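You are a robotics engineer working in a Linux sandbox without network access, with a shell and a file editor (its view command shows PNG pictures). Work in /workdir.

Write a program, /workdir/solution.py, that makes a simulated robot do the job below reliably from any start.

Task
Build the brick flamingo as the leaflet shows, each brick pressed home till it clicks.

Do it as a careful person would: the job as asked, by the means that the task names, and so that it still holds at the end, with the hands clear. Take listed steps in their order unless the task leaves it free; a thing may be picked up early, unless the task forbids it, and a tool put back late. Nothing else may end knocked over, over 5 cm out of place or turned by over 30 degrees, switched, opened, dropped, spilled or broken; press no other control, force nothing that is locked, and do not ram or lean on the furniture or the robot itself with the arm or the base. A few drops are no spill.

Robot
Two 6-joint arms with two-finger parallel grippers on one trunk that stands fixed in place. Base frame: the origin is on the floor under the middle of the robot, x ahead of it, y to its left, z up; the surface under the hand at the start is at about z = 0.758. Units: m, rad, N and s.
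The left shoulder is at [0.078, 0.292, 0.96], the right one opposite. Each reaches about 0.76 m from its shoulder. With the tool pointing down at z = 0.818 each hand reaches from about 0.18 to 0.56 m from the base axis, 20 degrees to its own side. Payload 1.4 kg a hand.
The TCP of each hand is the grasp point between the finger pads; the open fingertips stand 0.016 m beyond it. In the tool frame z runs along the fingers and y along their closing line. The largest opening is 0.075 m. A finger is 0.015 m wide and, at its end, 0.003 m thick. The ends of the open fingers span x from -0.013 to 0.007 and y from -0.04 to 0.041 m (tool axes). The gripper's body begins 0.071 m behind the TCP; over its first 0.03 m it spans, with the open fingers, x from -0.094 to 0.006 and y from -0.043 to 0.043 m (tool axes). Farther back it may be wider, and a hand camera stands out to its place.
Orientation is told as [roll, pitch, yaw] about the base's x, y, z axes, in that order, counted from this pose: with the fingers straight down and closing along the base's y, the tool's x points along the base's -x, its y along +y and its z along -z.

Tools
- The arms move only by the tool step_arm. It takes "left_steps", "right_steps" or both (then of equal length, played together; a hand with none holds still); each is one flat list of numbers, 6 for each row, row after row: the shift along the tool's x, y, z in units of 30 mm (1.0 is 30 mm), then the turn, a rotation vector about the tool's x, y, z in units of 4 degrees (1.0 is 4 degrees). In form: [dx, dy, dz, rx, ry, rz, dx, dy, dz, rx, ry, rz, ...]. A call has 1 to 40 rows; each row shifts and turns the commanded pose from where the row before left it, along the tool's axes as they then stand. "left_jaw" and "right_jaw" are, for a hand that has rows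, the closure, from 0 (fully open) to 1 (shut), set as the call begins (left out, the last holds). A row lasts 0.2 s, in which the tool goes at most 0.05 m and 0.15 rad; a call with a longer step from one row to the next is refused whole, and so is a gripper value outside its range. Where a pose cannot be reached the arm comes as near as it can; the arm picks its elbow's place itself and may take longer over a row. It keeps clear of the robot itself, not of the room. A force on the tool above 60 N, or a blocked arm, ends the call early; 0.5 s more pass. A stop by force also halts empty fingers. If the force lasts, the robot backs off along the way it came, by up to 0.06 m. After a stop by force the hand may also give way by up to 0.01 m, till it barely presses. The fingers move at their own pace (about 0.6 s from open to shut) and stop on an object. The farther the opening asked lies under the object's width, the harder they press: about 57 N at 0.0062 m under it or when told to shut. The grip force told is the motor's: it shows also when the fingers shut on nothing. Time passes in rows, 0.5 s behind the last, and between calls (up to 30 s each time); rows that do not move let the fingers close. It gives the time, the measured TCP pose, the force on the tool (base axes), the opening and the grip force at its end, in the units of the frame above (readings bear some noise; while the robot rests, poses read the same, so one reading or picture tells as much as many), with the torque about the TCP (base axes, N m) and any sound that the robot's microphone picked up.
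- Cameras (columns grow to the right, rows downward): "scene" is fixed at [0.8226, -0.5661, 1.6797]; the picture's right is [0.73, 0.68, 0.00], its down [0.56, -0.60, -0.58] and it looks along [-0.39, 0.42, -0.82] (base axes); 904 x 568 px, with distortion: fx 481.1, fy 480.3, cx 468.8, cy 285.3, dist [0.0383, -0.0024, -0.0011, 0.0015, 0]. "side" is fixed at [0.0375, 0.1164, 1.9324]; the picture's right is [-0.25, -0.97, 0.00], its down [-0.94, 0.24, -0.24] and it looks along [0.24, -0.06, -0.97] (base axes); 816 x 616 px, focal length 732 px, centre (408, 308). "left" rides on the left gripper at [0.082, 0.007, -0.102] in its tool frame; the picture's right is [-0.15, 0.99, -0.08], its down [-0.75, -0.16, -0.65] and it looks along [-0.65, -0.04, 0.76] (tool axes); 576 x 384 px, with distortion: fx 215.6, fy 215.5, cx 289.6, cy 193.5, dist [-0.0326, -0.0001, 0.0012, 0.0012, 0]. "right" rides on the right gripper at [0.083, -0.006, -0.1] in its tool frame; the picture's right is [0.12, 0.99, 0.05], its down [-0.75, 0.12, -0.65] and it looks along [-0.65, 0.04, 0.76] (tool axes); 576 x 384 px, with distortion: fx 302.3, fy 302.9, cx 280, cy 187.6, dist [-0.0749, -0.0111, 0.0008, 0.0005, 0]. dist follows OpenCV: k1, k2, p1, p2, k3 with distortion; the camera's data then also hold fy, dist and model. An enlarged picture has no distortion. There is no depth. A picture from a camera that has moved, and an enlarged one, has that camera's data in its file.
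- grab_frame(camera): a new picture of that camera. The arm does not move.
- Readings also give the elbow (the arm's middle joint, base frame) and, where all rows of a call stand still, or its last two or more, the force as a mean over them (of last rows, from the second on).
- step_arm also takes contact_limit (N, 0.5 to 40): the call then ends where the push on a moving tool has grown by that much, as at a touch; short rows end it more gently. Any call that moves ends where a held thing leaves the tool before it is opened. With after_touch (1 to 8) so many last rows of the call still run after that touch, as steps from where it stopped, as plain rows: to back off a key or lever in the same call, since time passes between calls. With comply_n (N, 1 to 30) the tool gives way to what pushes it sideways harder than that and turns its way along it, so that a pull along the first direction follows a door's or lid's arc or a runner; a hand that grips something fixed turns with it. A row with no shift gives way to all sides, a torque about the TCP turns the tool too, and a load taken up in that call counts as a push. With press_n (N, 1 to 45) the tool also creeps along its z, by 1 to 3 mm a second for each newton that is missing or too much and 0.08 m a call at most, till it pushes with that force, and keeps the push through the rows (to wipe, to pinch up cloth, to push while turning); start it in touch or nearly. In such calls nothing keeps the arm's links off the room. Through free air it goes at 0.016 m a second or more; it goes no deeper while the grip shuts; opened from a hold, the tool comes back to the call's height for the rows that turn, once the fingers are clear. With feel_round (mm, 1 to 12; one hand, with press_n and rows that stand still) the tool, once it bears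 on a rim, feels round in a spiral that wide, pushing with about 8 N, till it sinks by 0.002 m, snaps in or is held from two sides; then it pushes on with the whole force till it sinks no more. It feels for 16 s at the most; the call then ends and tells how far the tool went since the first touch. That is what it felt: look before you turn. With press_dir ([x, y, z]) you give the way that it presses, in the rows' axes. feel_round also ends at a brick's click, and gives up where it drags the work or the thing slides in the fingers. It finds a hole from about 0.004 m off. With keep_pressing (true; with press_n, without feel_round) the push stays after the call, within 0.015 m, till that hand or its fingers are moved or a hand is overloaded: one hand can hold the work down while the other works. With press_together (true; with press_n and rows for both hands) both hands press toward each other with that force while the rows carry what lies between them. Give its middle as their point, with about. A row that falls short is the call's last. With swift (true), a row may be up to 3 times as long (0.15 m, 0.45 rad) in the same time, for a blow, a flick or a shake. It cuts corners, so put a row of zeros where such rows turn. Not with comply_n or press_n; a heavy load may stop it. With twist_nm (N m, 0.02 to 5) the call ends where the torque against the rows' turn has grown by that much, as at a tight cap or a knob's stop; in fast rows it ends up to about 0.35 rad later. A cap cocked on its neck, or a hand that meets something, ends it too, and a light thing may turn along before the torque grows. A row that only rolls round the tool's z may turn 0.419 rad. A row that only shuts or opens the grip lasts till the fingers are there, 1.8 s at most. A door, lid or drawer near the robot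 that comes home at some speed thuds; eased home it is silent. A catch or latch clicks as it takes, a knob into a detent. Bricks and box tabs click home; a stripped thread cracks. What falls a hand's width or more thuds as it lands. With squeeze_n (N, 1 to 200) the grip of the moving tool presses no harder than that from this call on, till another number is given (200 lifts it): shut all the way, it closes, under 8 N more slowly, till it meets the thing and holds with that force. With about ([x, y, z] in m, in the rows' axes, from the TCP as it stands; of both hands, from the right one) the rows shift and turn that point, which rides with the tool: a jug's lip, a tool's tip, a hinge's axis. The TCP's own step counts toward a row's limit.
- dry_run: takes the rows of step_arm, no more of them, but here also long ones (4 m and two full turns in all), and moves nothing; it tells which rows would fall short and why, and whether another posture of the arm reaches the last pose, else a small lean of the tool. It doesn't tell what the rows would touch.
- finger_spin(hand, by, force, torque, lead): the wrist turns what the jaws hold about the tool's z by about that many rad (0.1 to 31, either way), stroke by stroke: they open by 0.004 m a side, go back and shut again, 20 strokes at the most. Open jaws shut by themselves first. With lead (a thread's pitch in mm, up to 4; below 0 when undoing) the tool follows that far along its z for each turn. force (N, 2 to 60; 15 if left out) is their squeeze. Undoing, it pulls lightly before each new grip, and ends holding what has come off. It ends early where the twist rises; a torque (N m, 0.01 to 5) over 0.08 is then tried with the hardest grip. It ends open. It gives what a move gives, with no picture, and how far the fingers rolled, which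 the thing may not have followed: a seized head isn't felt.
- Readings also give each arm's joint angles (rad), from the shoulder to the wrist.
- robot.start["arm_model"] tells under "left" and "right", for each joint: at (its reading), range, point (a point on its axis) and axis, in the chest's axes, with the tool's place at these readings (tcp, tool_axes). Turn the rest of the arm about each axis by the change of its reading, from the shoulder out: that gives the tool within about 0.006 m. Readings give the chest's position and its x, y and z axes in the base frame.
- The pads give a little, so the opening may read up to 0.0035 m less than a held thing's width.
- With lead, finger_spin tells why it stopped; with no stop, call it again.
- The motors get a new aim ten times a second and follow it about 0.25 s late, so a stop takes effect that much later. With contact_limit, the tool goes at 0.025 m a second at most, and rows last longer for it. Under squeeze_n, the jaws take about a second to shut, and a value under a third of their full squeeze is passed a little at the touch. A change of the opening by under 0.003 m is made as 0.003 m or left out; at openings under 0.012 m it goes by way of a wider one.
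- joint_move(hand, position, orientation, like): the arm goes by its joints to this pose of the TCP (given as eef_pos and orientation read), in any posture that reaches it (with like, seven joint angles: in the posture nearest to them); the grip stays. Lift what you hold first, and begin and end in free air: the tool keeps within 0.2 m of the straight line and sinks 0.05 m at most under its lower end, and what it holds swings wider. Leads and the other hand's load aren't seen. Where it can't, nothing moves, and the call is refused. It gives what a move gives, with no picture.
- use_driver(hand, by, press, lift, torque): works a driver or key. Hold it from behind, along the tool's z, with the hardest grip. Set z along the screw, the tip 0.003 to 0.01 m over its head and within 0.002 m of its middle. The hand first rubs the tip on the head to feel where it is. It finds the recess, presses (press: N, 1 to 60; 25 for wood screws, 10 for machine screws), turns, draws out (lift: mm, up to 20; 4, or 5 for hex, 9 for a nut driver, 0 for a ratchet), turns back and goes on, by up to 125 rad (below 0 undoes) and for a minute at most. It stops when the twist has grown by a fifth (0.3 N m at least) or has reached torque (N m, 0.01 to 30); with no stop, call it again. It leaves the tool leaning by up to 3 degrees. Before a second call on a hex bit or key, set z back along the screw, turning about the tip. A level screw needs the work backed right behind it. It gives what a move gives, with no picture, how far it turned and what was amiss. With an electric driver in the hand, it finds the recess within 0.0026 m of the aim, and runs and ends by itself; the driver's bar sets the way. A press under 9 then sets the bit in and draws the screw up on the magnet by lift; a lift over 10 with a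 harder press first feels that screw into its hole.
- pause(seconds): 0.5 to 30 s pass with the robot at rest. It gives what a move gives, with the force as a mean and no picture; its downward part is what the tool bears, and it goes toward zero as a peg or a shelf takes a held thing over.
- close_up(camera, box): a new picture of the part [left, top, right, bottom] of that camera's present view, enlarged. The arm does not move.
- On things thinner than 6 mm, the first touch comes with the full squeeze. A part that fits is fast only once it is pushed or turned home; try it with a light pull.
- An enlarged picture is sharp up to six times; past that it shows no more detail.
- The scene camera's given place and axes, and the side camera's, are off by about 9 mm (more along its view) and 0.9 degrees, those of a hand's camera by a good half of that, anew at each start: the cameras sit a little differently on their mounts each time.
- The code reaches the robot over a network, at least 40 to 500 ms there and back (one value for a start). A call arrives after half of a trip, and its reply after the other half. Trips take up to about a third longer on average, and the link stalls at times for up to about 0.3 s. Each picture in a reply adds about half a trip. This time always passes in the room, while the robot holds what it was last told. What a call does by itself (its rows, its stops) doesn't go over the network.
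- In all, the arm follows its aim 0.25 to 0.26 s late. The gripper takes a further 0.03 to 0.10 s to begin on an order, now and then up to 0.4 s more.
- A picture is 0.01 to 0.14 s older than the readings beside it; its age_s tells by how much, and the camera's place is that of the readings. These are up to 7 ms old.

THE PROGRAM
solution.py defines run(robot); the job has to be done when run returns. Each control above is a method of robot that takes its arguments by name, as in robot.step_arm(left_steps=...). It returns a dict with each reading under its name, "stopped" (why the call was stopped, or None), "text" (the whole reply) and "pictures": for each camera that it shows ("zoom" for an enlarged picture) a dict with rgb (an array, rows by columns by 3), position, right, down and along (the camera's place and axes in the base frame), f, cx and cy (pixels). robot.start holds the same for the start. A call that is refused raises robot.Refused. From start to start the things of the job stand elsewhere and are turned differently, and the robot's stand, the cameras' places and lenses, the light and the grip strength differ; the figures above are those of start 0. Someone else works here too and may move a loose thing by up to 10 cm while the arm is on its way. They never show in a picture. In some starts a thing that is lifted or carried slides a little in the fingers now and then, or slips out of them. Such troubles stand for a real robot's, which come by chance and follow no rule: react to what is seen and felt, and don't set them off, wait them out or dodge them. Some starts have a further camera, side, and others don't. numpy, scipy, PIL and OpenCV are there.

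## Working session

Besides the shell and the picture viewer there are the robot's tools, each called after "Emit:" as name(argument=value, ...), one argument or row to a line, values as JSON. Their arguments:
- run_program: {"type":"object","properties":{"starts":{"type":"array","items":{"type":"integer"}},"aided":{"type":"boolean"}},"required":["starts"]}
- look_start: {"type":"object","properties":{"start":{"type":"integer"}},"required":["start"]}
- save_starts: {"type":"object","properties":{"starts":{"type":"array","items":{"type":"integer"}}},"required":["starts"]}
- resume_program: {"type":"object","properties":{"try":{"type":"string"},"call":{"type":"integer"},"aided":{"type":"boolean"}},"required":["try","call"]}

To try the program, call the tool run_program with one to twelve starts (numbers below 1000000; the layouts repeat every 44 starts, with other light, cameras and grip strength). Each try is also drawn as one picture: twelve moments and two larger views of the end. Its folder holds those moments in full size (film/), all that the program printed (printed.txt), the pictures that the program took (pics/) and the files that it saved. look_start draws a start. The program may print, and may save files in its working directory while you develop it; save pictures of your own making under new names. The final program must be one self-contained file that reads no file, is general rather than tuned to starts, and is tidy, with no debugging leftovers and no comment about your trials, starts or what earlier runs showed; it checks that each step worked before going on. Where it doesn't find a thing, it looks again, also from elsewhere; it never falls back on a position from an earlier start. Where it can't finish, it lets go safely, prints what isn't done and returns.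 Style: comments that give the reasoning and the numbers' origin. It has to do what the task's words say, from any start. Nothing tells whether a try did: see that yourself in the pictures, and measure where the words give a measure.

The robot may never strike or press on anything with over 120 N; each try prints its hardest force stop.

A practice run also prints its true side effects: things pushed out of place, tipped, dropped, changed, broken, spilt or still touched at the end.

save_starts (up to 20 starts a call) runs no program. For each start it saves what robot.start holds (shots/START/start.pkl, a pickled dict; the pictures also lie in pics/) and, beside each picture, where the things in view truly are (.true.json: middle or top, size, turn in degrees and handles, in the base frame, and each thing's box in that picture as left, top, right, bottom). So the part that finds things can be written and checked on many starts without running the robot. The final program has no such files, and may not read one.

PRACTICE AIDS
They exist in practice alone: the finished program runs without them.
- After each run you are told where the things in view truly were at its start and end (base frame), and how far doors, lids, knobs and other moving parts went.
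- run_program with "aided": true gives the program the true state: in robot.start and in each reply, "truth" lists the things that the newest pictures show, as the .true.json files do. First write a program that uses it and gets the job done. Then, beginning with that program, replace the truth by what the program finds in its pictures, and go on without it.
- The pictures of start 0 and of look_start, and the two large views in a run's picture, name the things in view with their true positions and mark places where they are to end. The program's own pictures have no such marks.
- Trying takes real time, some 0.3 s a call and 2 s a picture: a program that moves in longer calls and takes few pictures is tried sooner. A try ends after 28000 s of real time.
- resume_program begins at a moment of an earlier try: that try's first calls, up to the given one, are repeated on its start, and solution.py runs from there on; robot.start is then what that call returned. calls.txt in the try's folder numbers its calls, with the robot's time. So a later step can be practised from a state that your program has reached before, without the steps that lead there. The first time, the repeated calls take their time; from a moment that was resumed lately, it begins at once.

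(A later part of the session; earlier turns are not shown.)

```bash
cd /workdir && cat src/j_build.py
```

```text
from i_look import *


# ----------------------------------------------------------------------------
# Picking up, putting down and pressing on
# ----------------------------------------------------------------------------

HOVER = 8 * MM            # a brick this far over its place is just clear of the studs
STUD_GAP = 13 * MM        # at this opening the fingertips stand on two neighbouring studs
SHOULDER = np.eye(6)[1]
# A swing of each joint (rad) that is sure to make it slide both ways; it raises the hand.
WIND_UP = np.array([18, -20, -65, 45, 36, 36]) * 1e-3
CATCH = 1.3 * MM          # the studs' bevels draw in a brick that is no farther off
TOUCH = 3.0               # N; enough to rest on something


def off_by(shape, T):
    """How far the worst corner of a brick is beside, and over, its place."""
    moved = apply(T, shape.sole) - shape.sole
    return np.linalg.norm(moved[:, :2], axis=1).max(), moved[:, 2].max()


def unbevelled(T):
    """Bevelled edges make a single brick look 0.7 % smaller, and so farther from the camera."""
    return frame(T[:3, :3], 0.993 * T[:3, 3])


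class Builder(Lookout):
    def pick(self, arm, brick, index):
        shape, bench = brick.shape, self.bench
        grip, width = GRIPS[shape].frames[index], GRIPS[shape].width[index]
        planned = brick.pose
        trace("pick", arm.hand, shape.name, planned[:3, 3] / MM, "lean", GRIPS[shape].lean[index] / DEG, "pad", GRIPS[shape].pad[index] / MM, arm.kin.inverse(planned @ grip))  # DEV
        # A hand that leans toward its camera has to be higher for it to look down on the brick.
        height = 50 * MM + 60 * MM * max(-(planned @ grip)[2, 0], 0)
        self.travel(arm, self.above(arm, planned @ grip, height), min(width + 2 * FINGER_ROOM, WIDEST))
        place, radius = planned[:3, 3], shape.reach + 25 * MM
        self.take_in(arm.look(ball(place, radius), 1.0), place, radius + 40 * MM, brick, place[2])
        if brick not in bench.loose:
            self.last_seen = place
            raise Interrupted(f"the {shape.name} is no longer there")
        goal = brick.pose @ grip
        if off_by(shape, inv(planned) @ brick.pose)[0] > 12 * MM or arm.ease(goal) < -0.02:
            raise Interrupted(f"the {shape.name} has moved")
        brick.failed.append(goal)
        arm.glide(shift(z=LIFT) @ goal, shift(z=3 * MM) @ goal)
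        # Seen between the fingertips, the brick is placed free of the arm's errors.
        fit = self.sight_brick(arm, shape, brick.pose, 6 * MM)
        seen = resting(arm.camera @ fit.pose)
        trace("   down", fit.score, (seen - brick.pose)[:3, 3] / MM, (arm.pose - seen @ grip)[:3, 3] / MM)  # DEV
        if fit.score < 0.4:
            raise Interrupted(f"the {shape.name} is not between the fingers")
        brick.pose = frame(brick.pose[:3, :3], seen[:3, 3])
        arm.settle(brick.pose @ grip, 1.2 * MM)
        trace("   settled", (arm.pose - brick.pose @ grip)[:3, 3] / MM)  # DEV
        if (arm.pose - brick.pose @ grip)[2, 3] > shape.height / 4 + 1.5 * MM:
            raise Interrupted(f"something keeps the fingers from the {shape.name}")
        arm.send([arm.read] * 2, 10 * MM, gap=0)
        if abs(arm.gap - width) > 4 * MM:
            raise Interrupted(f"the fingers did not shut on the sides of the {shape.name}")
        bench.loose.remove(brick)
        arm.held, brick.pose, brick.failed = brick, inv(grip), []
        arm.glide(self.above(arm, arm.pose, 45 * MM))
        self.check_hold(arm)
        trace("   held", mmdeg(grip @ brick.pose), arm.gap / MM)  # DEV

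    @staticmethod
    def above(arm, T, height):
        """The pose that far over T, or as far as the arm gets."""
        poses = np.array([shift(z=z) @ T for z in np.linspace(height, 0, 12)])
        return poses[np.minimum(arm.ease(poses), 0.01).argmax()]

    @staticmethod
    def sight_brick(arm, shape, guess, radius):
        picture = arm.look(ball(apply(guess, shape.middle), shape.reach + radius), 1.0)
        return locate(picture, [(shape, np.eye(4))], guess, radius)

    def check_hold(self, arm):
        """Measure how the brick sits in the fingers; it may have slid or turned."""
        brick = arm.held
        if arm.gap < 8 * MM:
            raise Interrupted(f"the {brick.shape.name} slipped out")
        picture = arm.look(ball(apply(arm.pose @ brick.pose, brick.shape.middle), brick.shape.reach + 10 * MM), 1.0)
        fits = []
        for angle, depth in sorted(lattice(np.arange(-3, 4), [0, 1]), key=norm):
            slid = shift(*PAD + 7 * MM * depth * EZ) @ spin(EY, 10 * DEG * angle) @ shift(*-PAD)
            fits.append(locate(picture, [(brick.shape, np.eye(4))], arm.pose @ slid @ brick.pose, 6 * MM))
            if fits[-1].score > 0.58:
                break
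        fit = max(fits, key=lambda fit: fit.score)
        trace("   hold", fit.score, len(fits))  # DEV
        keep("hold", n=arm.robot.n, shape=brick.shape.name, pose=fit.pose, mount=arm.mount, gap=arm.gap)  # DEV
        if fit.score < 0.35:
            raise Interrupted(f"the {brick.shape.name} is not seen in the fingers")
        brick.pose = arm.mount @ unbevelled(fit.pose)

    def put_down(self, arm, spot):
        brick = arm.held
        trace("put", arm.hand, brick.shape.name, spot[:3, 3] / MM, yaw_of(spot) / DEG)  # DEV
        self.travel(arm, self.above(arm, spot @ inv(brick.pose), 45 * MM))
        self.check_hold(arm)
        goal = spot @ inv(brick.pose)
        if arm.ease(goal) < -0.02:
            raise Interrupted(f"the {brick.shape.name} has turned in the fingers")
        # The arm is soft enough to stop harmlessly on a tray's floor, 5 mm higher.
        self.land(arm, goal, spot[:3, 3], 10 * MM)
        trace("   landed", mmdeg(inv(spot) @ arm.pose @ brick.pose))  # DEV
        if (arm.pose - goal)[2, 3] > 10 * MM:
            paint(self.bench.clutter, apply(spot, brick.shape.sole), 1)
            raise Interrupted("something lies where the brick was to be put down")
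        self.release(arm, arm.read, 2 * FINGER_ROOM)
        self.bench.loose.append(brick)
        arm.glide(self.above(arm, arm.pose, 45 * MM))

    @staticmethod
    def land(arm, goal, point, step):
        """Go down to goal and rest lightly on what is there."""
        commands = arm.leading(arm.kin.inverse(straight_way(arm.pose, goal)))
        arm.send(commands + [commands[-1] + TOUCH * arm.bearing(goal, point)], step)

    @staticmethod
    def release(arm, command, extra):
        """Take the load off before opening, or the hand would lunge."""
        brick = arm.held
        arm.send([command], 10 * MM)
        arm.held, brick.pose = None, resting(arm.pose @ brick.pose)
        arm.grip(arm.gap + extra)

    def measure(self, arm, slot, radius):
        """The held brick's frame in that of its place. Both are taken from one
        picture, so the errors of the arm and of the camera's mount drop out."""
        bench, brick = self.bench, arm.held
        place = bench.plate @ slot
        picture = arm.look(np.vstack([ball(apply(arm.pose @ brick.pose, brick.shape.middle), brick.shape.reach + 5 * MM),
                                      ball(place[:3, 3], 48 * MM)]), 1.0)
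        parts = [(shape, inv(slot) @ T) for shape, T in bench.built]
        beside = [(shape, inv(picture.camera) @ place @ T) for shape, T in parts if T[2, 3] > -MM]
        held = locate(picture, [(brick.shape, np.eye(4))], arm.pose @ brick.pose, 2 * MM, beside)
        screens = [(brick.shape, held.pose)]
        model = locate(picture, parts, place, radius, screens)
        keep("measure", n=arm.robot.n, step=len(bench.built), slot=slot, held=held.pose, model=model.pose, mount=arm.mount, gap=arm.gap, camera=picture.camera)  # DEV
        trace("   measure", held.score, model.score, "off", mmdeg(inv(model.pose) @ unbevelled(held.pose)), "slip", mmdeg(inv(brick.pose) @ arm.mount @ unbevelled(held.pose))[[0, 2, 4]], "place", mmdeg(inv(place) @ picture.camera @ model.pose)[[0, 1, 2, 5]], "F", arm.force[2])  # DEV
        if min(held.score, model.score) < 0.35:
            raise Interrupted("the brick or the model is not where it was")
        brick.pose = arm.mount @ unbevelled(held.pose)
        bench.plate = upright(picture.camera @ model.pose) @ inv(slot)
        return inv(model.pose) @ unbevelled(held.pose)

    def tool_for(self, arm, slot, move):
        """The tool pose that holds the brick that far (in the plate's axes) from its place."""
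        T = self.bench.plate @ shift(*move) @ slot @ inv(arm.held.pose)
        if arm.ease(T) < 0:
            raise Interrupted("the brick's place is out of reach with this grip")
        return T

    def line_up(self, arm, slot, away, command):
        """Bring the brick to hover where the shoulder alone can lower it onto its
        studs; friction then keeps the other joints still. Gives the shoulder's turn.

        A small correction would be swallowed by friction or end in a jerk. So each
        one repeats the whole approach, on which the joints lag as they did before.
        """
        low, side, top = arm.kin.inverse(np.array([self.tool_for(arm, slot, move) for move in
                                                   (HOVER * EZ, away + (HOVER + 4 * MM) * EZ, away + LIFT * EZ)]))
        approach = np.array([side, top, top + WIND_UP, top, side, low]) - low
        for attempt in range(14):
            arm.send(command + approach, 7 * MM)
            off = self.measure(arm, slot, 5 * MM)
            place = arm.pose @ arm.held.pose @ inv(off)
            turns = np.linspace(-0.01, 0.06, 141)
            lowered = inv(place) @ arm.kin.forward(arm.joints + np.outer(turns, SHOULDER)) @ arm.held.pose
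            touch = np.abs(lowered[:, 2, 3] - STUD_HEIGHT).argmin()
            miss = off_by(arm.held.shape, lowered[touch])[0]
            trace("   hover", attempt, "miss", miss / MM, mmdeg(lowered[touch]), "resid", (arm.read - command) * 1000)  # DEV
            if miss < (0.7 + 0.06 * attempt) * MM and tilt_of(lowered[touch]) < (1 + 0.1 * attempt) * DEG:
                return turns[touch]
            change = arm.kin.inverse(place @ shift(z=STUD_HEIGHT) @ inv(arm.held.pose)) - arm.joints
            change -= SHOULDER * (HOVER - STUD_HEIGHT) / norm((place[:3, 3] - arm.kin.base)[:2])
            command = command + change * (1 if miss > 2.5 * MM or not attempt else 0.6)
        raise Interrupted(f"the {arm.held.shape.name} could not be lined up with its studs")

    def attach(self, arm, slot):
        """Set the held brick on its studs and press it home. The plate slides more
        easily than a brick on its studs, so a miss is mended in the air, not by rubbing."""
        bench, brick, step = self.bench, arm.held, len(self.bench.built)
        trace("attach", arm.hand, brick.shape.name, arm.kin.inverse(bench.plate @ slot @ inv(brick.pose)))  # DEV
        # Pass a neighbour in the same layer at a distance.
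        beside = (slot - bench.built[-1][1])[:3, 3]
        touching = abs(beside[0]) < brick.shape.half[0] + bench.built[-1][0].half[0] + MM and abs(beside[2]) < MM
        away = 8 * MM * np.sign(beside[0]) * touching * EX
        self.travel(arm, self.tool_for(arm, slot, away + LIFT * EZ))
        self.check_hold(arm)
        self.measure(arm, slot, 7 * MM)
        hover = arm.kin.inverse(self.tool_for(arm, slot, away / 2 + (HOVER + 3 * MM) * EZ)) - arm.offsets
        for _ in range(5):
            turn_down = self.line_up(arm, slot, away, hover)
            hover, push = arm.sent, arm.bearing(arm.pose, apply(bench.plate, seat_of(step)))
            landed = hover + turn_down * SHOULDER
            sink = arm.kin.inverse(shift(z=-STUD_HEIGHT) @ arm.pose) - arm.joints
            arm.send([landed + TOUCH * push * SHOULDER], 3 * MM)
            trace("   landed", arm.heard)  # DEV
            clicked = "click" in arm.heard
            off = self.measure(arm, slot, 5 * MM)
            for force in (12, 26, 42):
                if off_by(brick.shape, off)[0] > CATCH + 0.7 * MM:
                    break
                arm.send([landed + sink + force * push] * 3 + [landed + sink], 7 * MM)
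                trace("   press", force, arm.heard)  # DEV
                clicked |= "click" in arm.heard
                off = self.measure(arm, slot, 6 * MM)
                if clicked and off_by(brick.shape, off)[1] < 1.5 * MM:
                    break
            if off[2, 3] < STUD_HEIGHT / 2 and off_by(brick.shape, off)[0] < 2 * CATCH:
                keep("home", n=arm.robot.n, clicked=clicked)  # DEV
                self.release(arm, landed + sink - TOUCH * push, 5 * MM if brick.shape is GREEN_PLATE else 2 * FINGER_ROOM)
                arm.glide(self.above(arm, arm.pose, LIFT), step=8 * MM)
                bench.built = FLAMINGO[:step + 1]
                if not clicked:
                    self.press_top(arm, step)
                return
        raise Interrupted(f"the {brick.shape.name} did not go onto its studs")

    def press_top(self, arm, step):
        """Press a brick that sits on its studs home with the fingertips on two of its own."""
        bench, (shape, slot) = self.bench, FLAMINGO[step]
        seat = apply(inv(slot), seat_of(step))
        for aside, force in ((0, 30), (0, 50), (6, 50), (-6, 50)):
            along = np.clip(seat[0] + aside * MM, *shape.studs.centres[[0, -1], 0])
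            touches = Grips(shape, [shift(along) @ spin(EZ, heading * DEG) @ leaning_hand(lean * DEG, shape.studs.top + 5 * MM)
                                    for heading in range(0, 360, 180 if len(shape.studs.centres) == 2 else 90)
                                    for lean in range(-30, 31, 10)])
            touches.width[:] = STUD_GAP
            cost = fitting_cost(arm, touches, step, bench.plate, bench.relief())[0]
            touch = slot @ touches.frames[cost.argmin()]
            self.travel(arm, self.above(arm, bench.plate @ touch, 20 * MM), STUD_GAP)
            picture = arm.look(ball((bench.plate @ slot)[:3, 3], 48 * MM), 1.0)
            fit = locate(picture, bench.built, bench.plate, 7 * MM)
            trace("   top", fit.score, mmdeg(inv(bench.plate) @ picture.camera @ fit.pose))  # DEV
            bench.plate = upright(picture.camera @ fit.pose @ slot) @ inv(slot)
            arm.glide(bench.plate @ touch)
            arm.settle(bench.plate @ touch, 1.5 * MM)
            trace("   top settled", mmdeg(inv(bench.plate @ touch) @ arm.pose))  # DEV
            landed = arm.sent + arm.kin.inverse(shift(z=-5 * MM) @ arm.pose) - arm.joints
            push = arm.bearing(arm.pose, apply(bench.plate @ slot, along * EX))
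            arm.send([landed] + [landed + force * push] * 3 + [landed], 7 * MM)
            trace("   top press", force, arm.heard, mmdeg(inv(bench.plate @ touch) @ arm.pose))  # DEV
            clicked = "click" in arm.heard
            arm.glide(self.above(arm, arm.pose, LIFT), step=8 * MM)
            if clicked:
                return

    def deliver(self, arm, route=None):
        """Take the held brick to the model, or to a spot from which it can go on."""
        bench, brick = self.bench, arm.held
        route = route or Route(bench, self.arms, brick)
        grips = Grips(brick.shape, [inv(brick.pose)])
        fitting = route.fitting(arm, grips)[:, 0]
        stopping = route.stopping(arm, grips)[:, 0] if fitting.min() > REGRIP + 2 else np.zeros(0)
        trace("deliver", fitting, stopping.min(initial=np.inf))  # DEV
        if stopping.min(initial=np.inf) + 1 < fitting.min():
            self.put_down(arm, route.spots[stopping.argmin()])
        elif np.isfinite(fitting.min()):
            planned = bench.plate
            if not self.check_build(arm):
                self.find_build()
            if off_by(BASE, inv(planned) @ bench.plate)[0] > 15 * MM:
                raise Interrupted("the model has moved")
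            self.attach(arm, FLAMINGO[route.step][1] @ brick.shape.turns[fitting.argmin()])
        else:
            raise GiveUp(f"there is no way to go on with the {brick.shape.name}")

    def advance(self):
        """Do the next thing that brings the next brick nearer to its place."""
        bench = self.bench
        if self.active and self.active.held:
            self.check_hold(self.active)
            return self.deliver(self.active)
        shape = FLAMINGO[len(bench.built)][0]
        self.search([shape], self.last_seen)
        self.last_seen = None
        options = []
        for brick in sorted((brick for brick in bench.loose if brick.shape is shape),
                            key=lambda brick: norm((brick.pose - bench.plate)[:3, 3])):
            route = Route(bench, self.arms, brick)
            options.append((*route.first_grip(brick), brick, route))
            if options[-1][0] < REGRIP + 1:
                break
        if not options:
            raise GiveUp(f"no {shape.name} was found")
        cost, arm, index, brick, route = min(options, key=lambda option: option[0])
        trace("plan", [option[0] for option in options])  # DEV
        if not np.isfinite(cost):
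            raise GiveUp(f"the {shape.name} cannot be brought to its place")
        self.pick(arm, brick, index)
        return self.deliver(arm, route)

    def recover(self):
        """After a step that went wrong, get the hand clear and its state known."""
        arm = self.active
        if arm is None:
            return
        if arm.held and arm.gap < 8 * MM:
            arm.held, self.last_seen = None, arm.pose[:3, 3]
        if not arm.held:
            arm.send([arm.read] * 2, 10 * MM, gap=max(arm.gap + 6 * MM, 20 * MM))
        arm.glide(self.above(arm, arm.pose, LIFT))
        if arm.adrift:
            arm.anchor()

    def choose_facing(self):
        """The bare plate looks the same turned round, so the flamingo may face either way."""
        bench = self.bench
        costs = [[min(fitting_cost(arm, GRIPS[FLAMINGO[step][0]], step, plate).min() for arm in self.arms)
                  for step in range(1, len(FLAMINGO))] for plate in bench.plate @ BASE.turns]
        trace("facing", np.array(costs[0]), np.array(costs[1]))  # DEV
        bench.plate = (bench.plate @ BASE.turns)[np.minimum(costs, 50).sum(1).argmin()]

    def build(self):
        bench = self.bench
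        while len(bench.built) < len(FLAMINGO):
            done = len(bench.built)
            for _ in range(5):
                checkpoint(self)  # DEV
                try:
                    self.advance()
                except Interrupted as why:
                    trace("INTERRUPTED", why)  # DEV
                    self.recover()
                if len(bench.built) > done:
                    trace("BUILT", done)  # DEV
                    break
            else:
                raise GiveUp("too many attempts failed")


def finish(builder):
    try:
        if builder.bench.plate is None:
            builder.survey()
            builder.choose_facing()
        builder.build()
    except GiveUp as why:
        print("Not done:", why)
    if builder.active and not builder.active.held:
        builder.park(builder.active)


def run(robot):
    finish(Builder(robot))
```

```bash
cd /workdir && cat src/g_bench.py src/h_plan.py
```

```text
from f_calib import *


# ----------------------------------------------------------------------------
# What stands on the table, and the room that a hand needs
# ----------------------------------------------------------------------------

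CELL = 1.25 * MM                # of the maps of the work area
MAP_SIZE = np.round((WORK_AREA[1] - WORK_AREA[0]) / CELL).astype(int)
CLUTTER_HEIGHT = 15 * MM        # tray rims, pencils and the like
# Room taken by the gripper's rack and motor (tool axes), from its data sheet and pictures.
GRIPPER_BODY = Convex(lattice([-0.11, 0.014], [-0.075, 0.075], [-0.3, -0.04]))
# The top of the beam that carries both arms; it juts out over the table's edge.
BEAM = lattice([0, 0.168], [-0.385, 0.385], [0.862])


def cells_of(points):
    return np.rint((points[..., :2] - WORK_AREA[0]) / CELL).astype(np.int32)


def read_map(chart, points):
    cells = np.clip(cells_of(points), 0, MAP_SIZE - 1)
    return chart[cells[..., 1], cells[..., 0]]


def blank_map(value=0, kind=np.uint8):
    return np.full(MAP_SIZE[::-1], value, kind)


def paint(chart, corners, value, margin=0.0):
    hull = cv2.convexHull(cells_of(corners))
    cv2.fillConvexPoly(chart, hull, value)
    if margin:
        cv2.polylines(chart, [hull], True, value, int(2 * margin / CELL))
    return chart


def tidied(mask, cracks, specks):
    """The mask without the cracks, and then the specks, under so many cells wide."""
    closed = cv2.morphologyEx(mask, cv2.MORPH_CLOSE, np.ones((cracks, cracks)))
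    return cv2.morphologyEx(closed, cv2.MORPH_OPEN, np.ones((specks, specks)))


def distance_map(taken):
    return cv2.distanceTransform(np.uint8(taken == 0), cv2.DIST_L2, 5) * CELL


def hand_points(arm, inner, outer):
    """Points on the underside of a hand whose opening goes from inner to outer."""
    z, far, thick = np.array(Finger.SECTIONS[::-1]).T * MM
    points = []
    for level in np.array([16, 9, 1, -9, -22, -40]) * MM:
        back, out = np.interp(level, z, far), outer / 2 + np.interp(level, z, thick)
        points.append(lattice(np.linspace(back, 7 * MM, int(-back / (15 * MM)) + 2),
                              [-out, -inner / 2, inner / 2, out], [level]))
    wide = max(50 * MM, outer / 2 + 30 * MM)
    points.append(lattice([-0.085], [-wide, -inner / 2, inner / 2, wide], [-0.046]))          # finger carriers
    points.append(lattice(np.linspace(-0.1, 0.012, 5), np.linspace(-wide, wide, 5), [-0.06]))  # rack
    points.append(lattice([-0.1, 0.012], [-0.05, 0, 0.05], [-0.09]))
    points.append(lattice([-0.13, 0.0], [-0.04, 0.04], [-0.14, -0.21]))                       # wrist motors
    eye = arm.mount[:3, 3]
    points.append(eye - np.outer([0.03, 0.055], EX))                                          # camera stalk
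    points.append(apply(arm.mount, lattice([-0.016, 0.016], [-0.016, 0.016], [-0.028, 0.003])))
    return np.vstack(points)


def clearance(relief, poses, points):
    """For each pose, how high the lowest of the points stays over what lies under it."""
    placed = apply(poses, points)
    return (placed[..., 2] - read_map(relief, placed)).min(-1)


def clear_part(arm, picture):
    """A mask of the pixels at which a hand's camera sees past the hand."""
    pixels = lattice(*[np.arange(2, n, 4) for n in picture.size[::-1]])[:, ::-1]
    ahead = apply(arm.mount, picture.rays(pixels))
    clear = picture.inside(pixels, 4)
    for solid in (Jaws(arm.gap), GRIPPER_BODY):
        clear &= ~solid.hides(ahead, arm.mount[:3, 3])
    return cv2.resize(cv2.erode(np.uint8(clear).reshape(len(range(2, picture.size[1], 4)), -1), np.ones((5, 5))),
                      tuple(picture.size))


def find_leaflet(views, table):
    """The leaflet as a staircase of boxes. It is an A3 sheet that leans back on
    a stand, and it is where the pictures are paler inside such a rim than outside."""
    half, height, slope = 0.21, 0.297, 65 * DEG

    def rim(inset):
        points = np.vstack([lattice([inset, height - inset], np.linspace(-0.18, 0.18, 8), [0]),
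                            lattice(np.linspace(0.03, 0.26, 6), [inset - half, half - inset], [0])])
        return np.float32(apply(spin(EY, -slope), points))

    def contrast(stands):
        total = 0
        for picture, clear in views:
            pale = np.log(10 + cv2.morphologyEx(picture.smooth(0.8).min(2), cv2.MORPH_CLOSE, np.ones((5, 5))))
            inner, outer = (picture.project(apply(np.float32(inv(picture.camera) @ stands), rim(inset)))
                            for inset in (12 * MM, -12 * MM))
            total += (np.clip(sample(pale, inner) - sample(pale, outer), -0.25, 0.25)
                      * sample(clear, inner) * sample(clear, outer)).sum(1)
        return total

    stands = np.array([shift(*place) for place in lattice(np.arange(0.44, 0.8, 0.01), np.arange(-0.3, 0.3, 0.012), [table])])
    rows = [stands @ spin(EZ, yaw * DEG) for yaw in range(-30, 31, 3)]
    scores = np.array([contrast(row) for row in rows])
    stand = np.vstack(rows)[scores.argmax()]
    trace("leaflet", stand[:2, 3] / MM, yaw_of(stand) / DEG, scores.max(), scores[:, np.linalg.norm(stands[:, :3, 3] - stand[:3, 3], axis=1) > 0.05].max())  # DEV
    return [apply(stand, lattice([(top - 0.02) / np.tan(slope), 0.25], [-half - 0.01, half + 0.01], [top]))
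            for top in np.arange(0.02, 0.29, 0.02)]


class Brick:
    def __init__(self, shape, pose):
        self.shape, self.pose = shape, pose
        self.failed = []          # tool poses from which it could not be taken


class Bench:
    """What is known about the table."""

    def __init__(self):
        self.table = 0.758                     # the robot's data give it to a centimetre
        self.plate = None
        self.built = FLAMINGO[:1]
        self.loose = []
        self.clutter = blank_map()
        self.eyes, self.seen_from = [], blank_map()     # the camera place behind each mapped cell
        self.top = blank_map(1)                # where there surely is table underneath
        # Till the table is surveyed, the hands stay high and near the robot.
        self.fixed = [BEAM, lattice([0, 1], [-1, 1], [self.table + 0.09]),
                      lattice([0.58, 1], [-1, 1], [self.table + 0.35])]

    def relief(self, without=(), margin=0.0, parts=None, plate=None):
        """A map of the heights of everything known."""
        plate = self.plate if plate is None else plate
        things = [(brick.shape, brick.pose) for brick in self.loose if brick not in without]
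        if plate is not None:
            things += [(shape, plate @ slot) for shape, slot in (self.built if parts is None else parts)]
        solids = self.fixed + [solid for shape, T in things for solid in shape.solids(T)]
        chart = blank_map(self.table, np.float32)
        for corners in sorted(solids, key=lambda corners: corners[:, 2].max()):
            paint(chart, corners, float(corners[:, 2].max()), margin)
        return chart

    def chart(self, views):
        """Map the leaflet and the low clutter from wide pictures, each with its clear part."""
        places = lattice(*[np.arange(n) for n in MAP_SIZE[::-1]])[:, ::-1] * CELL + WORK_AREA[0]
        places = np.float32(np.c_[places, np.full(len(places), self.table + 6 * MM)]).reshape(*MAP_SIZE[::-1], 3)
        nearest = blank_map(9, np.float32)
        colours = np.zeros(places.shape, np.float32)  # DEV
        for picture, clear in views:
            ahead = apply(np.float32(inv(picture.camera)), places)
            pixels, distance = picture.project(ahead), np.linalg.norm(ahead, axis=2)
            better = (distance < nearest) & (sample(clear, pixels) > 0)
            rgb = sample(picture.smooth(0.8), pixels) + 10
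            # Wood grain and shadows change the brightness; things change the hue, too.
            tint = np.log(rgb / rgb.mean(2, keepdims=True)) + 0.15 * np.log(rgb)
            edges = cv2.morphologyEx(tint, cv2.MORPH_GRADIENT, np.ones((5, 5))).max(2) > 0.085
            nearest[better], self.clutter[better], self.seen_from[better] = distance[better], edges[better], len(self.eyes)
            colours[better] = rgb[better]  # DEV
            self.eyes.append(picture.camera[:3, 3])
        self.fixed = [BEAM] + find_leaflet(views, self.table)
        keep("chart", colours=np.uint8(np.clip(colours - 10, 0, 255)))  # DEV

    def take_stock(self):
        """Bricks and plate will move, so they come off the clutter map. The
        table is convex, so it lies under everything between them."""
        things = [(brick.shape, brick.pose) for brick in self.loose] + [(BASE, self.plate)]
        for shape, T in things:
            eye, corners = self.eyes[read_map(self.seen_from, T[:3, 3])], np.vstack(shape.solids(T))
            shadow = eye + (corners - eye) * (self.table + 6 * MM - eye[2]) / (corners[:, 2:] - eye[2])
            paint(self.clutter, shadow, 0, 9 * MM)
        self.clutter = tidied(self.clutter, 5, 7)
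        self.top = paint(blank_map(), np.vstack([apply(T, shape.sole) for shape, T in things]), 1)

    def free_room(self, relief):
        """A map of the distance to the nearest thing or the table's known end."""
        return distance_map((relief > self.table + MM) | (self.clutter > 0)
                            | (distance_map(self.top) > 10 * MM))
from g_bench import *


# ----------------------------------------------------------------------------
# Choosing grips, places to put a brick down, paths and viewpoints
# ----------------------------------------------------------------------------

PAD = np.array([-2, 0, 8]) * MM       # middle of the part of a pad that lies on a brick
FINGER_ROOM = 7 * MM                  # the open fingers stand this far off a brick's sides
LIFT = 32 * MM                        # clears a neighbouring brick and its studs
# Choices are weighed in one measure, in which an extra putting down and picking up costs:
REGRIP = 2.5


class Grips:
    """Ways to hold one kind of brick, as tool frames in the brick's frame."""

    def __init__(self, shape, frames):
        self.shape, self.frames = shape, np.asarray(frames)
        self.width = np.ptp(shape.corners @ self.frames[:, :3, 1].T, axis=0).round(3)
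        self.lean = np.arccos(np.clip(-self.frames[:, 2, 2], -1, 1))
        self.pad = apply(self.frames, [PAD])[:, 0]


def leaning_hand(lean, tip):
    """The tool leaning toward its camera, with its pads over the origin and
    the lowest corner of its fingers at the height tip."""
    T = spin(EY, -lean) @ FINGERS_DOWN @ shift(*-PAD)
    return shift(z=tip - apply(T, np.array(Finger.OUTLINE[2:5]) * MM)[:, 2].min()) @ T


def all_grips(shape):
    """The hand leans to reach far out or high up, or to keep clear of something."""
    headings = {"round": range(0, 360, 15), "slope": (0, 180), "box": (0, 90, 180, 270)}[shape.form]
    tips = (1.5,) if shape.height < BRICK_HEIGHT else (5, 8.5, 12)
    hands = [leaning_hand(lean * DEG, tip * MM) for lean in (-38, -30, -20, -10, 0, 10, 20, 30, 38, 45, 51)
             for tip in tips]
    middle = shift(x=-3 * MM * (shape.form == "slope"))
    frames = []
    for heading in headings:
        length, width = shape.half[::-1] if heading % 180 else shape.half
        if 2 * width < WIDEST - 8 * MM:
            frames += [middle @ spin(EZ, heading * DEG) @ shift(x=along * MM) @ hand for hand in hands
                       for along in (-32, -16, -8, 0, 8, 16, 32) if not along or abs(along * MM) < length - 14 * MM]
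    return Grips(shape, frames)


GRIPS = {shape: all_grips(shape) for shape in SHAPES[1:]}


def strain(arm, poses, least):
    """A cost that grows toward the end of the arm's reach, for working at these
    poses and lifting off them."""
    ease = np.minimum(arm.ease(poses), arm.ease(shift(z=LIFT) @ poses) + least / 2)
    return np.where(ease > least, 0.03 / np.maximum(ease, least), np.inf)


def crowding(arm, grips, poses, cost, relief, bench=None):
    """The cost, made endless where the hand would meet something; with a bench,
    also raised where it comes down on clutter, whose height is only a guess."""
    margin = 2.5 * MM if grips.shape.height == BRICK_HEIGHT else -3.5 * MM
    for width in np.unique(grips.width):
        chosen = np.isfinite(cost) & (grips.width == width)
        points = hand_points(arm, width - 2 * MM, width + 2 * FINGER_ROOM + 3 * MM)
        placed = apply(poses[chosen], points)
        room = (placed[..., 2] - read_map(relief, placed)).min(-1)
        cost[chosen] += np.where(room > margin, 0, np.inf)
        if bench:
            depth = (bench.table + CLUTTER_HEIGHT - placed[..., 2]) * read_map(bench.clutter, placed)
            cost[chosen] += np.clip(depth.max(-1) / (3 * MM), 0, 3)
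    return cost


def taking_cost(arm, grips, T, relief, bench):
    """For each grip, the cost of picking a brick up at T, or of putting it down there."""
    poses = shift(z=max(bench.table - T[2, 3], 0)) @ T @ grips.frames
    cost = strain(arm, poses, 0.02) + (grips.lean / (35 * DEG)) ** 2
    cost += np.linalg.norm(grips.pad[:, :2], axis=1) / (60 * MM) + grips.pad[:, 2] / (25 * MM)
    return crowding(arm, grips, poses, cost, relief, bench)


def seat_of(step):
    """The middle of the studs that carry this step's brick, on the plate."""
    shape, slot = FLAMINGO[step]
    studs = np.vstack([apply(T, np.insert(part.studs.centres, 2, part.height, 1)) for part, T in FLAMINGO[:step]])
    return studs[(np.abs(apply(inv(slot), studs)) < np.r_[shape.half, MM]).all(1)].mean(0)


def fitting_cost(arm, grips, step, plate, relief=None):
    """For each of the brick's like turns and each grip, the cost of pressing it
    on: best with an upright hand right over the studs."""
    shape, slot = FLAMINGO[step]
    slots = slot @ shape.turns
    poses = (plate @ slots)[:, None] @ grips.frames
    off = np.linalg.norm((apply(slots, grips.pad) - seat_of(step))[..., :2], axis=-1)
    cost = 4 * strain(arm, poses, 0.08) + (grips.lean / (16 * DEG)) ** 2 + (off / (8 * MM)) ** 2
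    cost[:, grips.lean > 35 * DEG] = np.inf
    return cost if relief is None else crowding(arm, grips, poses, cost, relief)


def free_spots(bench, shape, room, most=28):
    """Frames at which a brick could be put down, spread over the table, and a
    cost for each that grows as things stand nearer."""
    places = lattice(np.arange(0.15, 0.62, 0.012), np.arange(-0.6, 0.6, 0.012), [bench.table])
    # Near the middle both arms reach, so those places come first.
    worth = np.minimum(read_map(room, places), shape.reach + 30 * MM) - 0.06 * np.abs(places[:, 1])
    worth -= 0.03 * places[:, 0]
    chosen = []
    for place in places[np.argsort(-worth)]:
        if len(chosen) < most and read_map(room, place) > shape.half.min() + 10 * MM \
                and all(norm(place - other) > 0.035 + 0.15 * abs(place[1]) for other in chosen):
            chosen.append(place)
    yaws = [0] if shape.form == "round" else np.arange(0, 360 / shape.symmetry, 30) * DEG
    spots = np.array([shift(*place) @ spin(EZ, yaw) for place in chosen for yaw in yaws]).reshape(-1, 4, 4)
    gap = read_map(room, apply(spots, shape.sole)).min(-1)
    return spots[gap > 10 * MM], 15 * MM / gap[gap > 10 * MM]


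class Route:
    """The cheapest ways to get a brick onto the model. Where no single grip of
    one arm suits both ends, the brick is put down and taken anew on the way."""

    def __init__(self, bench, arms, brick):
        self.bench, self.arms, self.shape = bench, arms, brick.shape
        self.step, self.relief = len(bench.built), bench.relief(without=[brick])
        self.spots = self.onward = None

    def plan_stops(self):
        """For each free spot, the cost of going on from there with one or two grips."""
        bench, grips = self.bench, GRIPS[self.shape]
        self.spots, tight = free_spots(bench, self.shape, bench.free_room(self.relief))
        handling = np.hstack([self.handling(arm, grips) for arm in self.arms])
        finish = np.hstack([self.fitting(arm, grips).min(0) for arm in self.arms])
        for _ in range(2):
            self.onward = REGRIP + tight + (handling + finish).min(1)
            finish = np.minimum(finish, (handling + self.onward[:, None]).min(0, initial=np.inf))

    def handling(self, arm, grips):
        costs = [taking_cost(arm, grips, spot, self.relief, self.bench) for spot in self.spots]
        return np.reshape(costs, (-1, len(grips.frames)))

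    def fitting(self, arm, grips):
        return fitting_cost(arm, grips, self.step, self.bench.plate, self.relief)

    def stopping(self, arm, grips):
        """For each spot and grip, the cost of putting the brick down there and going on."""
        if self.spots is None:
            self.plan_stops()
        return self.handling(arm, grips) + self.onward[:, None]

    def first_grip(self, brick):
        """The best (cost, arm, index of the grip) for a brick on the table."""
        grips = GRIPS[self.shape]
        taking = np.array([picking_cost(arm, brick, self.relief, self.bench) for arm in self.arms])
        finish = np.array([self.fitting(arm, grips).min(0) for arm in self.arms])
        if (taking + finish).min() > taking.min() + finish.min() + REGRIP + 1.5:
            finish = np.minimum(finish, [self.stopping(arm, grips).min(0, initial=np.inf) for arm in self.arms])
        which, index = np.unravel_index((taking + finish).argmin(), taking.shape)
        return (taking + finish).min(), self.arms[which], index


def picking_cost(arm, brick, relief, bench):
    """As taking_cost, and dearer for grips like those that have failed on this brick."""
    grips = GRIPS[brick.shape]
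    cost = taking_cost(arm, grips, brick.pose, relief, bench)
    for tried in brick.failed:
        cost += 3 * np.exp(-np.square((brick.pose @ grips.frames - tried)[:, :3, :3]).sum((1, 2)) / 0.2)
    return cost


def best_path(bench, arm, goal, gap):
    """Joint angles to go through for the tool to get to goal. Paths stay low
    and over the table, so that a brick that slips out neither tumbles nor is lost."""
    points = hand_points(arm, min(gap, arm.gap), max(gap, arm.gap))
    if arm.held:
        points = np.vstack([points, apply(arm.held.pose, arm.held.shape.sole)])
    tight, wide = bench.relief(), bench.relief(margin=18 * MM)
    ends, limits = (arm.pose, goal), arm.kin.limits.T + arm.offsets + [[0.04], [-0.04]]
    limits[0, 2] = 20 * DEG - arm.kin.fore_angle

    def bypass(T, height, inward):
        move = -inward * unit((T[:3, 3] - arm.kin.base) * [1, 1, 0]) + max(height - T[2, 3], 0) * EZ
        q = arm.kin.inverse(shift(*move) @ T)
        return np.clip(q, *limits) if move.any() else q

    best = np.inf, None
    for detour in sorted(lattice([0, 0.03, 0.07, 0.12, 0.17, 0.22], *[[0, 0.06, 0.14]] * 2), key=sum):
        if 6 * detour.sum() > best[0]:
            break
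        height = min(T[2, 3] for T in ends) + detour[0]
        path = [arm.joints, *(bypass(T, height, inward) for T, inward in zip(ends, detour[1:])), arm.kin.inverse(goal)]
        poses = arm.kin.forward(np.vstack([np.linspace(a, b, int(np.abs(b - a) @ [20, 20, 20, 10, 10, 5]) + 2)[1:]
                                           for a, b in zip(path, path[1:])]))
        cost = 6 * detour.sum() + 30 * np.sum(clearance(tight, poses, points) < 3 * MM)
        cost += np.sum(np.clip(1 - clearance(wide, poses, points) / (18 * MM), 0, 1))
        if arm.held:
            cost += 0.1 * np.sum(read_map(bench.top, poses[:, :3, 3]) == 0)
        best = min(best, (cost, path), key=lambda option: option[0])
    if best[0] > 20: trace("   tight path", best[0])  # DEV
    return [b for a, b in zip(best[1], best[1][1:]) if np.abs(b - a).max() > 1e-6]


# Camera frames (in the tool's axes) round a target: bearing, elevation, distance, twist.
VIEW_PLAN = lattice(np.arange(-60, 61, 30) * DEG, np.array([38, 50, 62, 75]) * DEG,
                    [0.21, 0.27, 0.34, 0.42, 0.5, 0.6], np.array([-60, 0, 60]) * DEG)
VIEWS = np.array([spin(EZ, bearing) @ spin(EY, elevation - np.pi / 2) @ shift(z=distance) @ spin(EZ, twist)
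                  @ spin(EY, CLEAR_VIEW) @ FINGERS_DOWN for bearing, elevation, distance, twist in VIEW_PLAN])


def viewpoints(bench, arm, target, distance):
    """Tool poses from which the hand's camera sees the target, best first: from
    about that distance, steeply, and without a long way to go."""
    outward = target - arm.kin.base
    poses = shift(*target) @ spin(EZ, np.arctan2(outward[1], outward[0])) @ VIEWS @ shift(*-arm.mount[:3, 3])
    _, elevation, far, twist = VIEW_PLAN.T
    cost = (np.log(far / distance) / 0.35) ** 2 + ((elevation - 70 * DEG) / (22 * DEG)) ** 2 + np.abs(twist) / 2
    cost += np.abs(arm.kin.inverse(poses) - arm.joints).sum(1) / 4
    points = hand_points(arm, arm.gap, arm.gap)
    if arm.held:
        points = np.vstack([points, apply(arm.held.pose, arm.held.shape.sole)])
    usable = (arm.ease(poses) > 0.06) & (clearance(bench.relief(margin=20 * MM), poses, points) > 25 * MM)
    sight = np.linspace(target + 30 * MM * EZ, (poses @ arm.mount)[:, :3, 3], 30)
    cost += 3 * (sight[..., 2] < read_map(bench.relief(), sight)).any(0)
    return poses[usable][np.argsort(cost[usable])]


def unlike(arm, poses, count):
    """The first of the poses, and then those whose postures differ the most."""
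    postures, chosen = arm.kin.inverse(poses), [0]
    while len(chosen) < min(count, len(poses)):
        chosen.append(np.linalg.norm(postures[:, None] - postures[chosen], axis=2).min(1).argmax())
    return poses[chosen[:len(poses)]]
```

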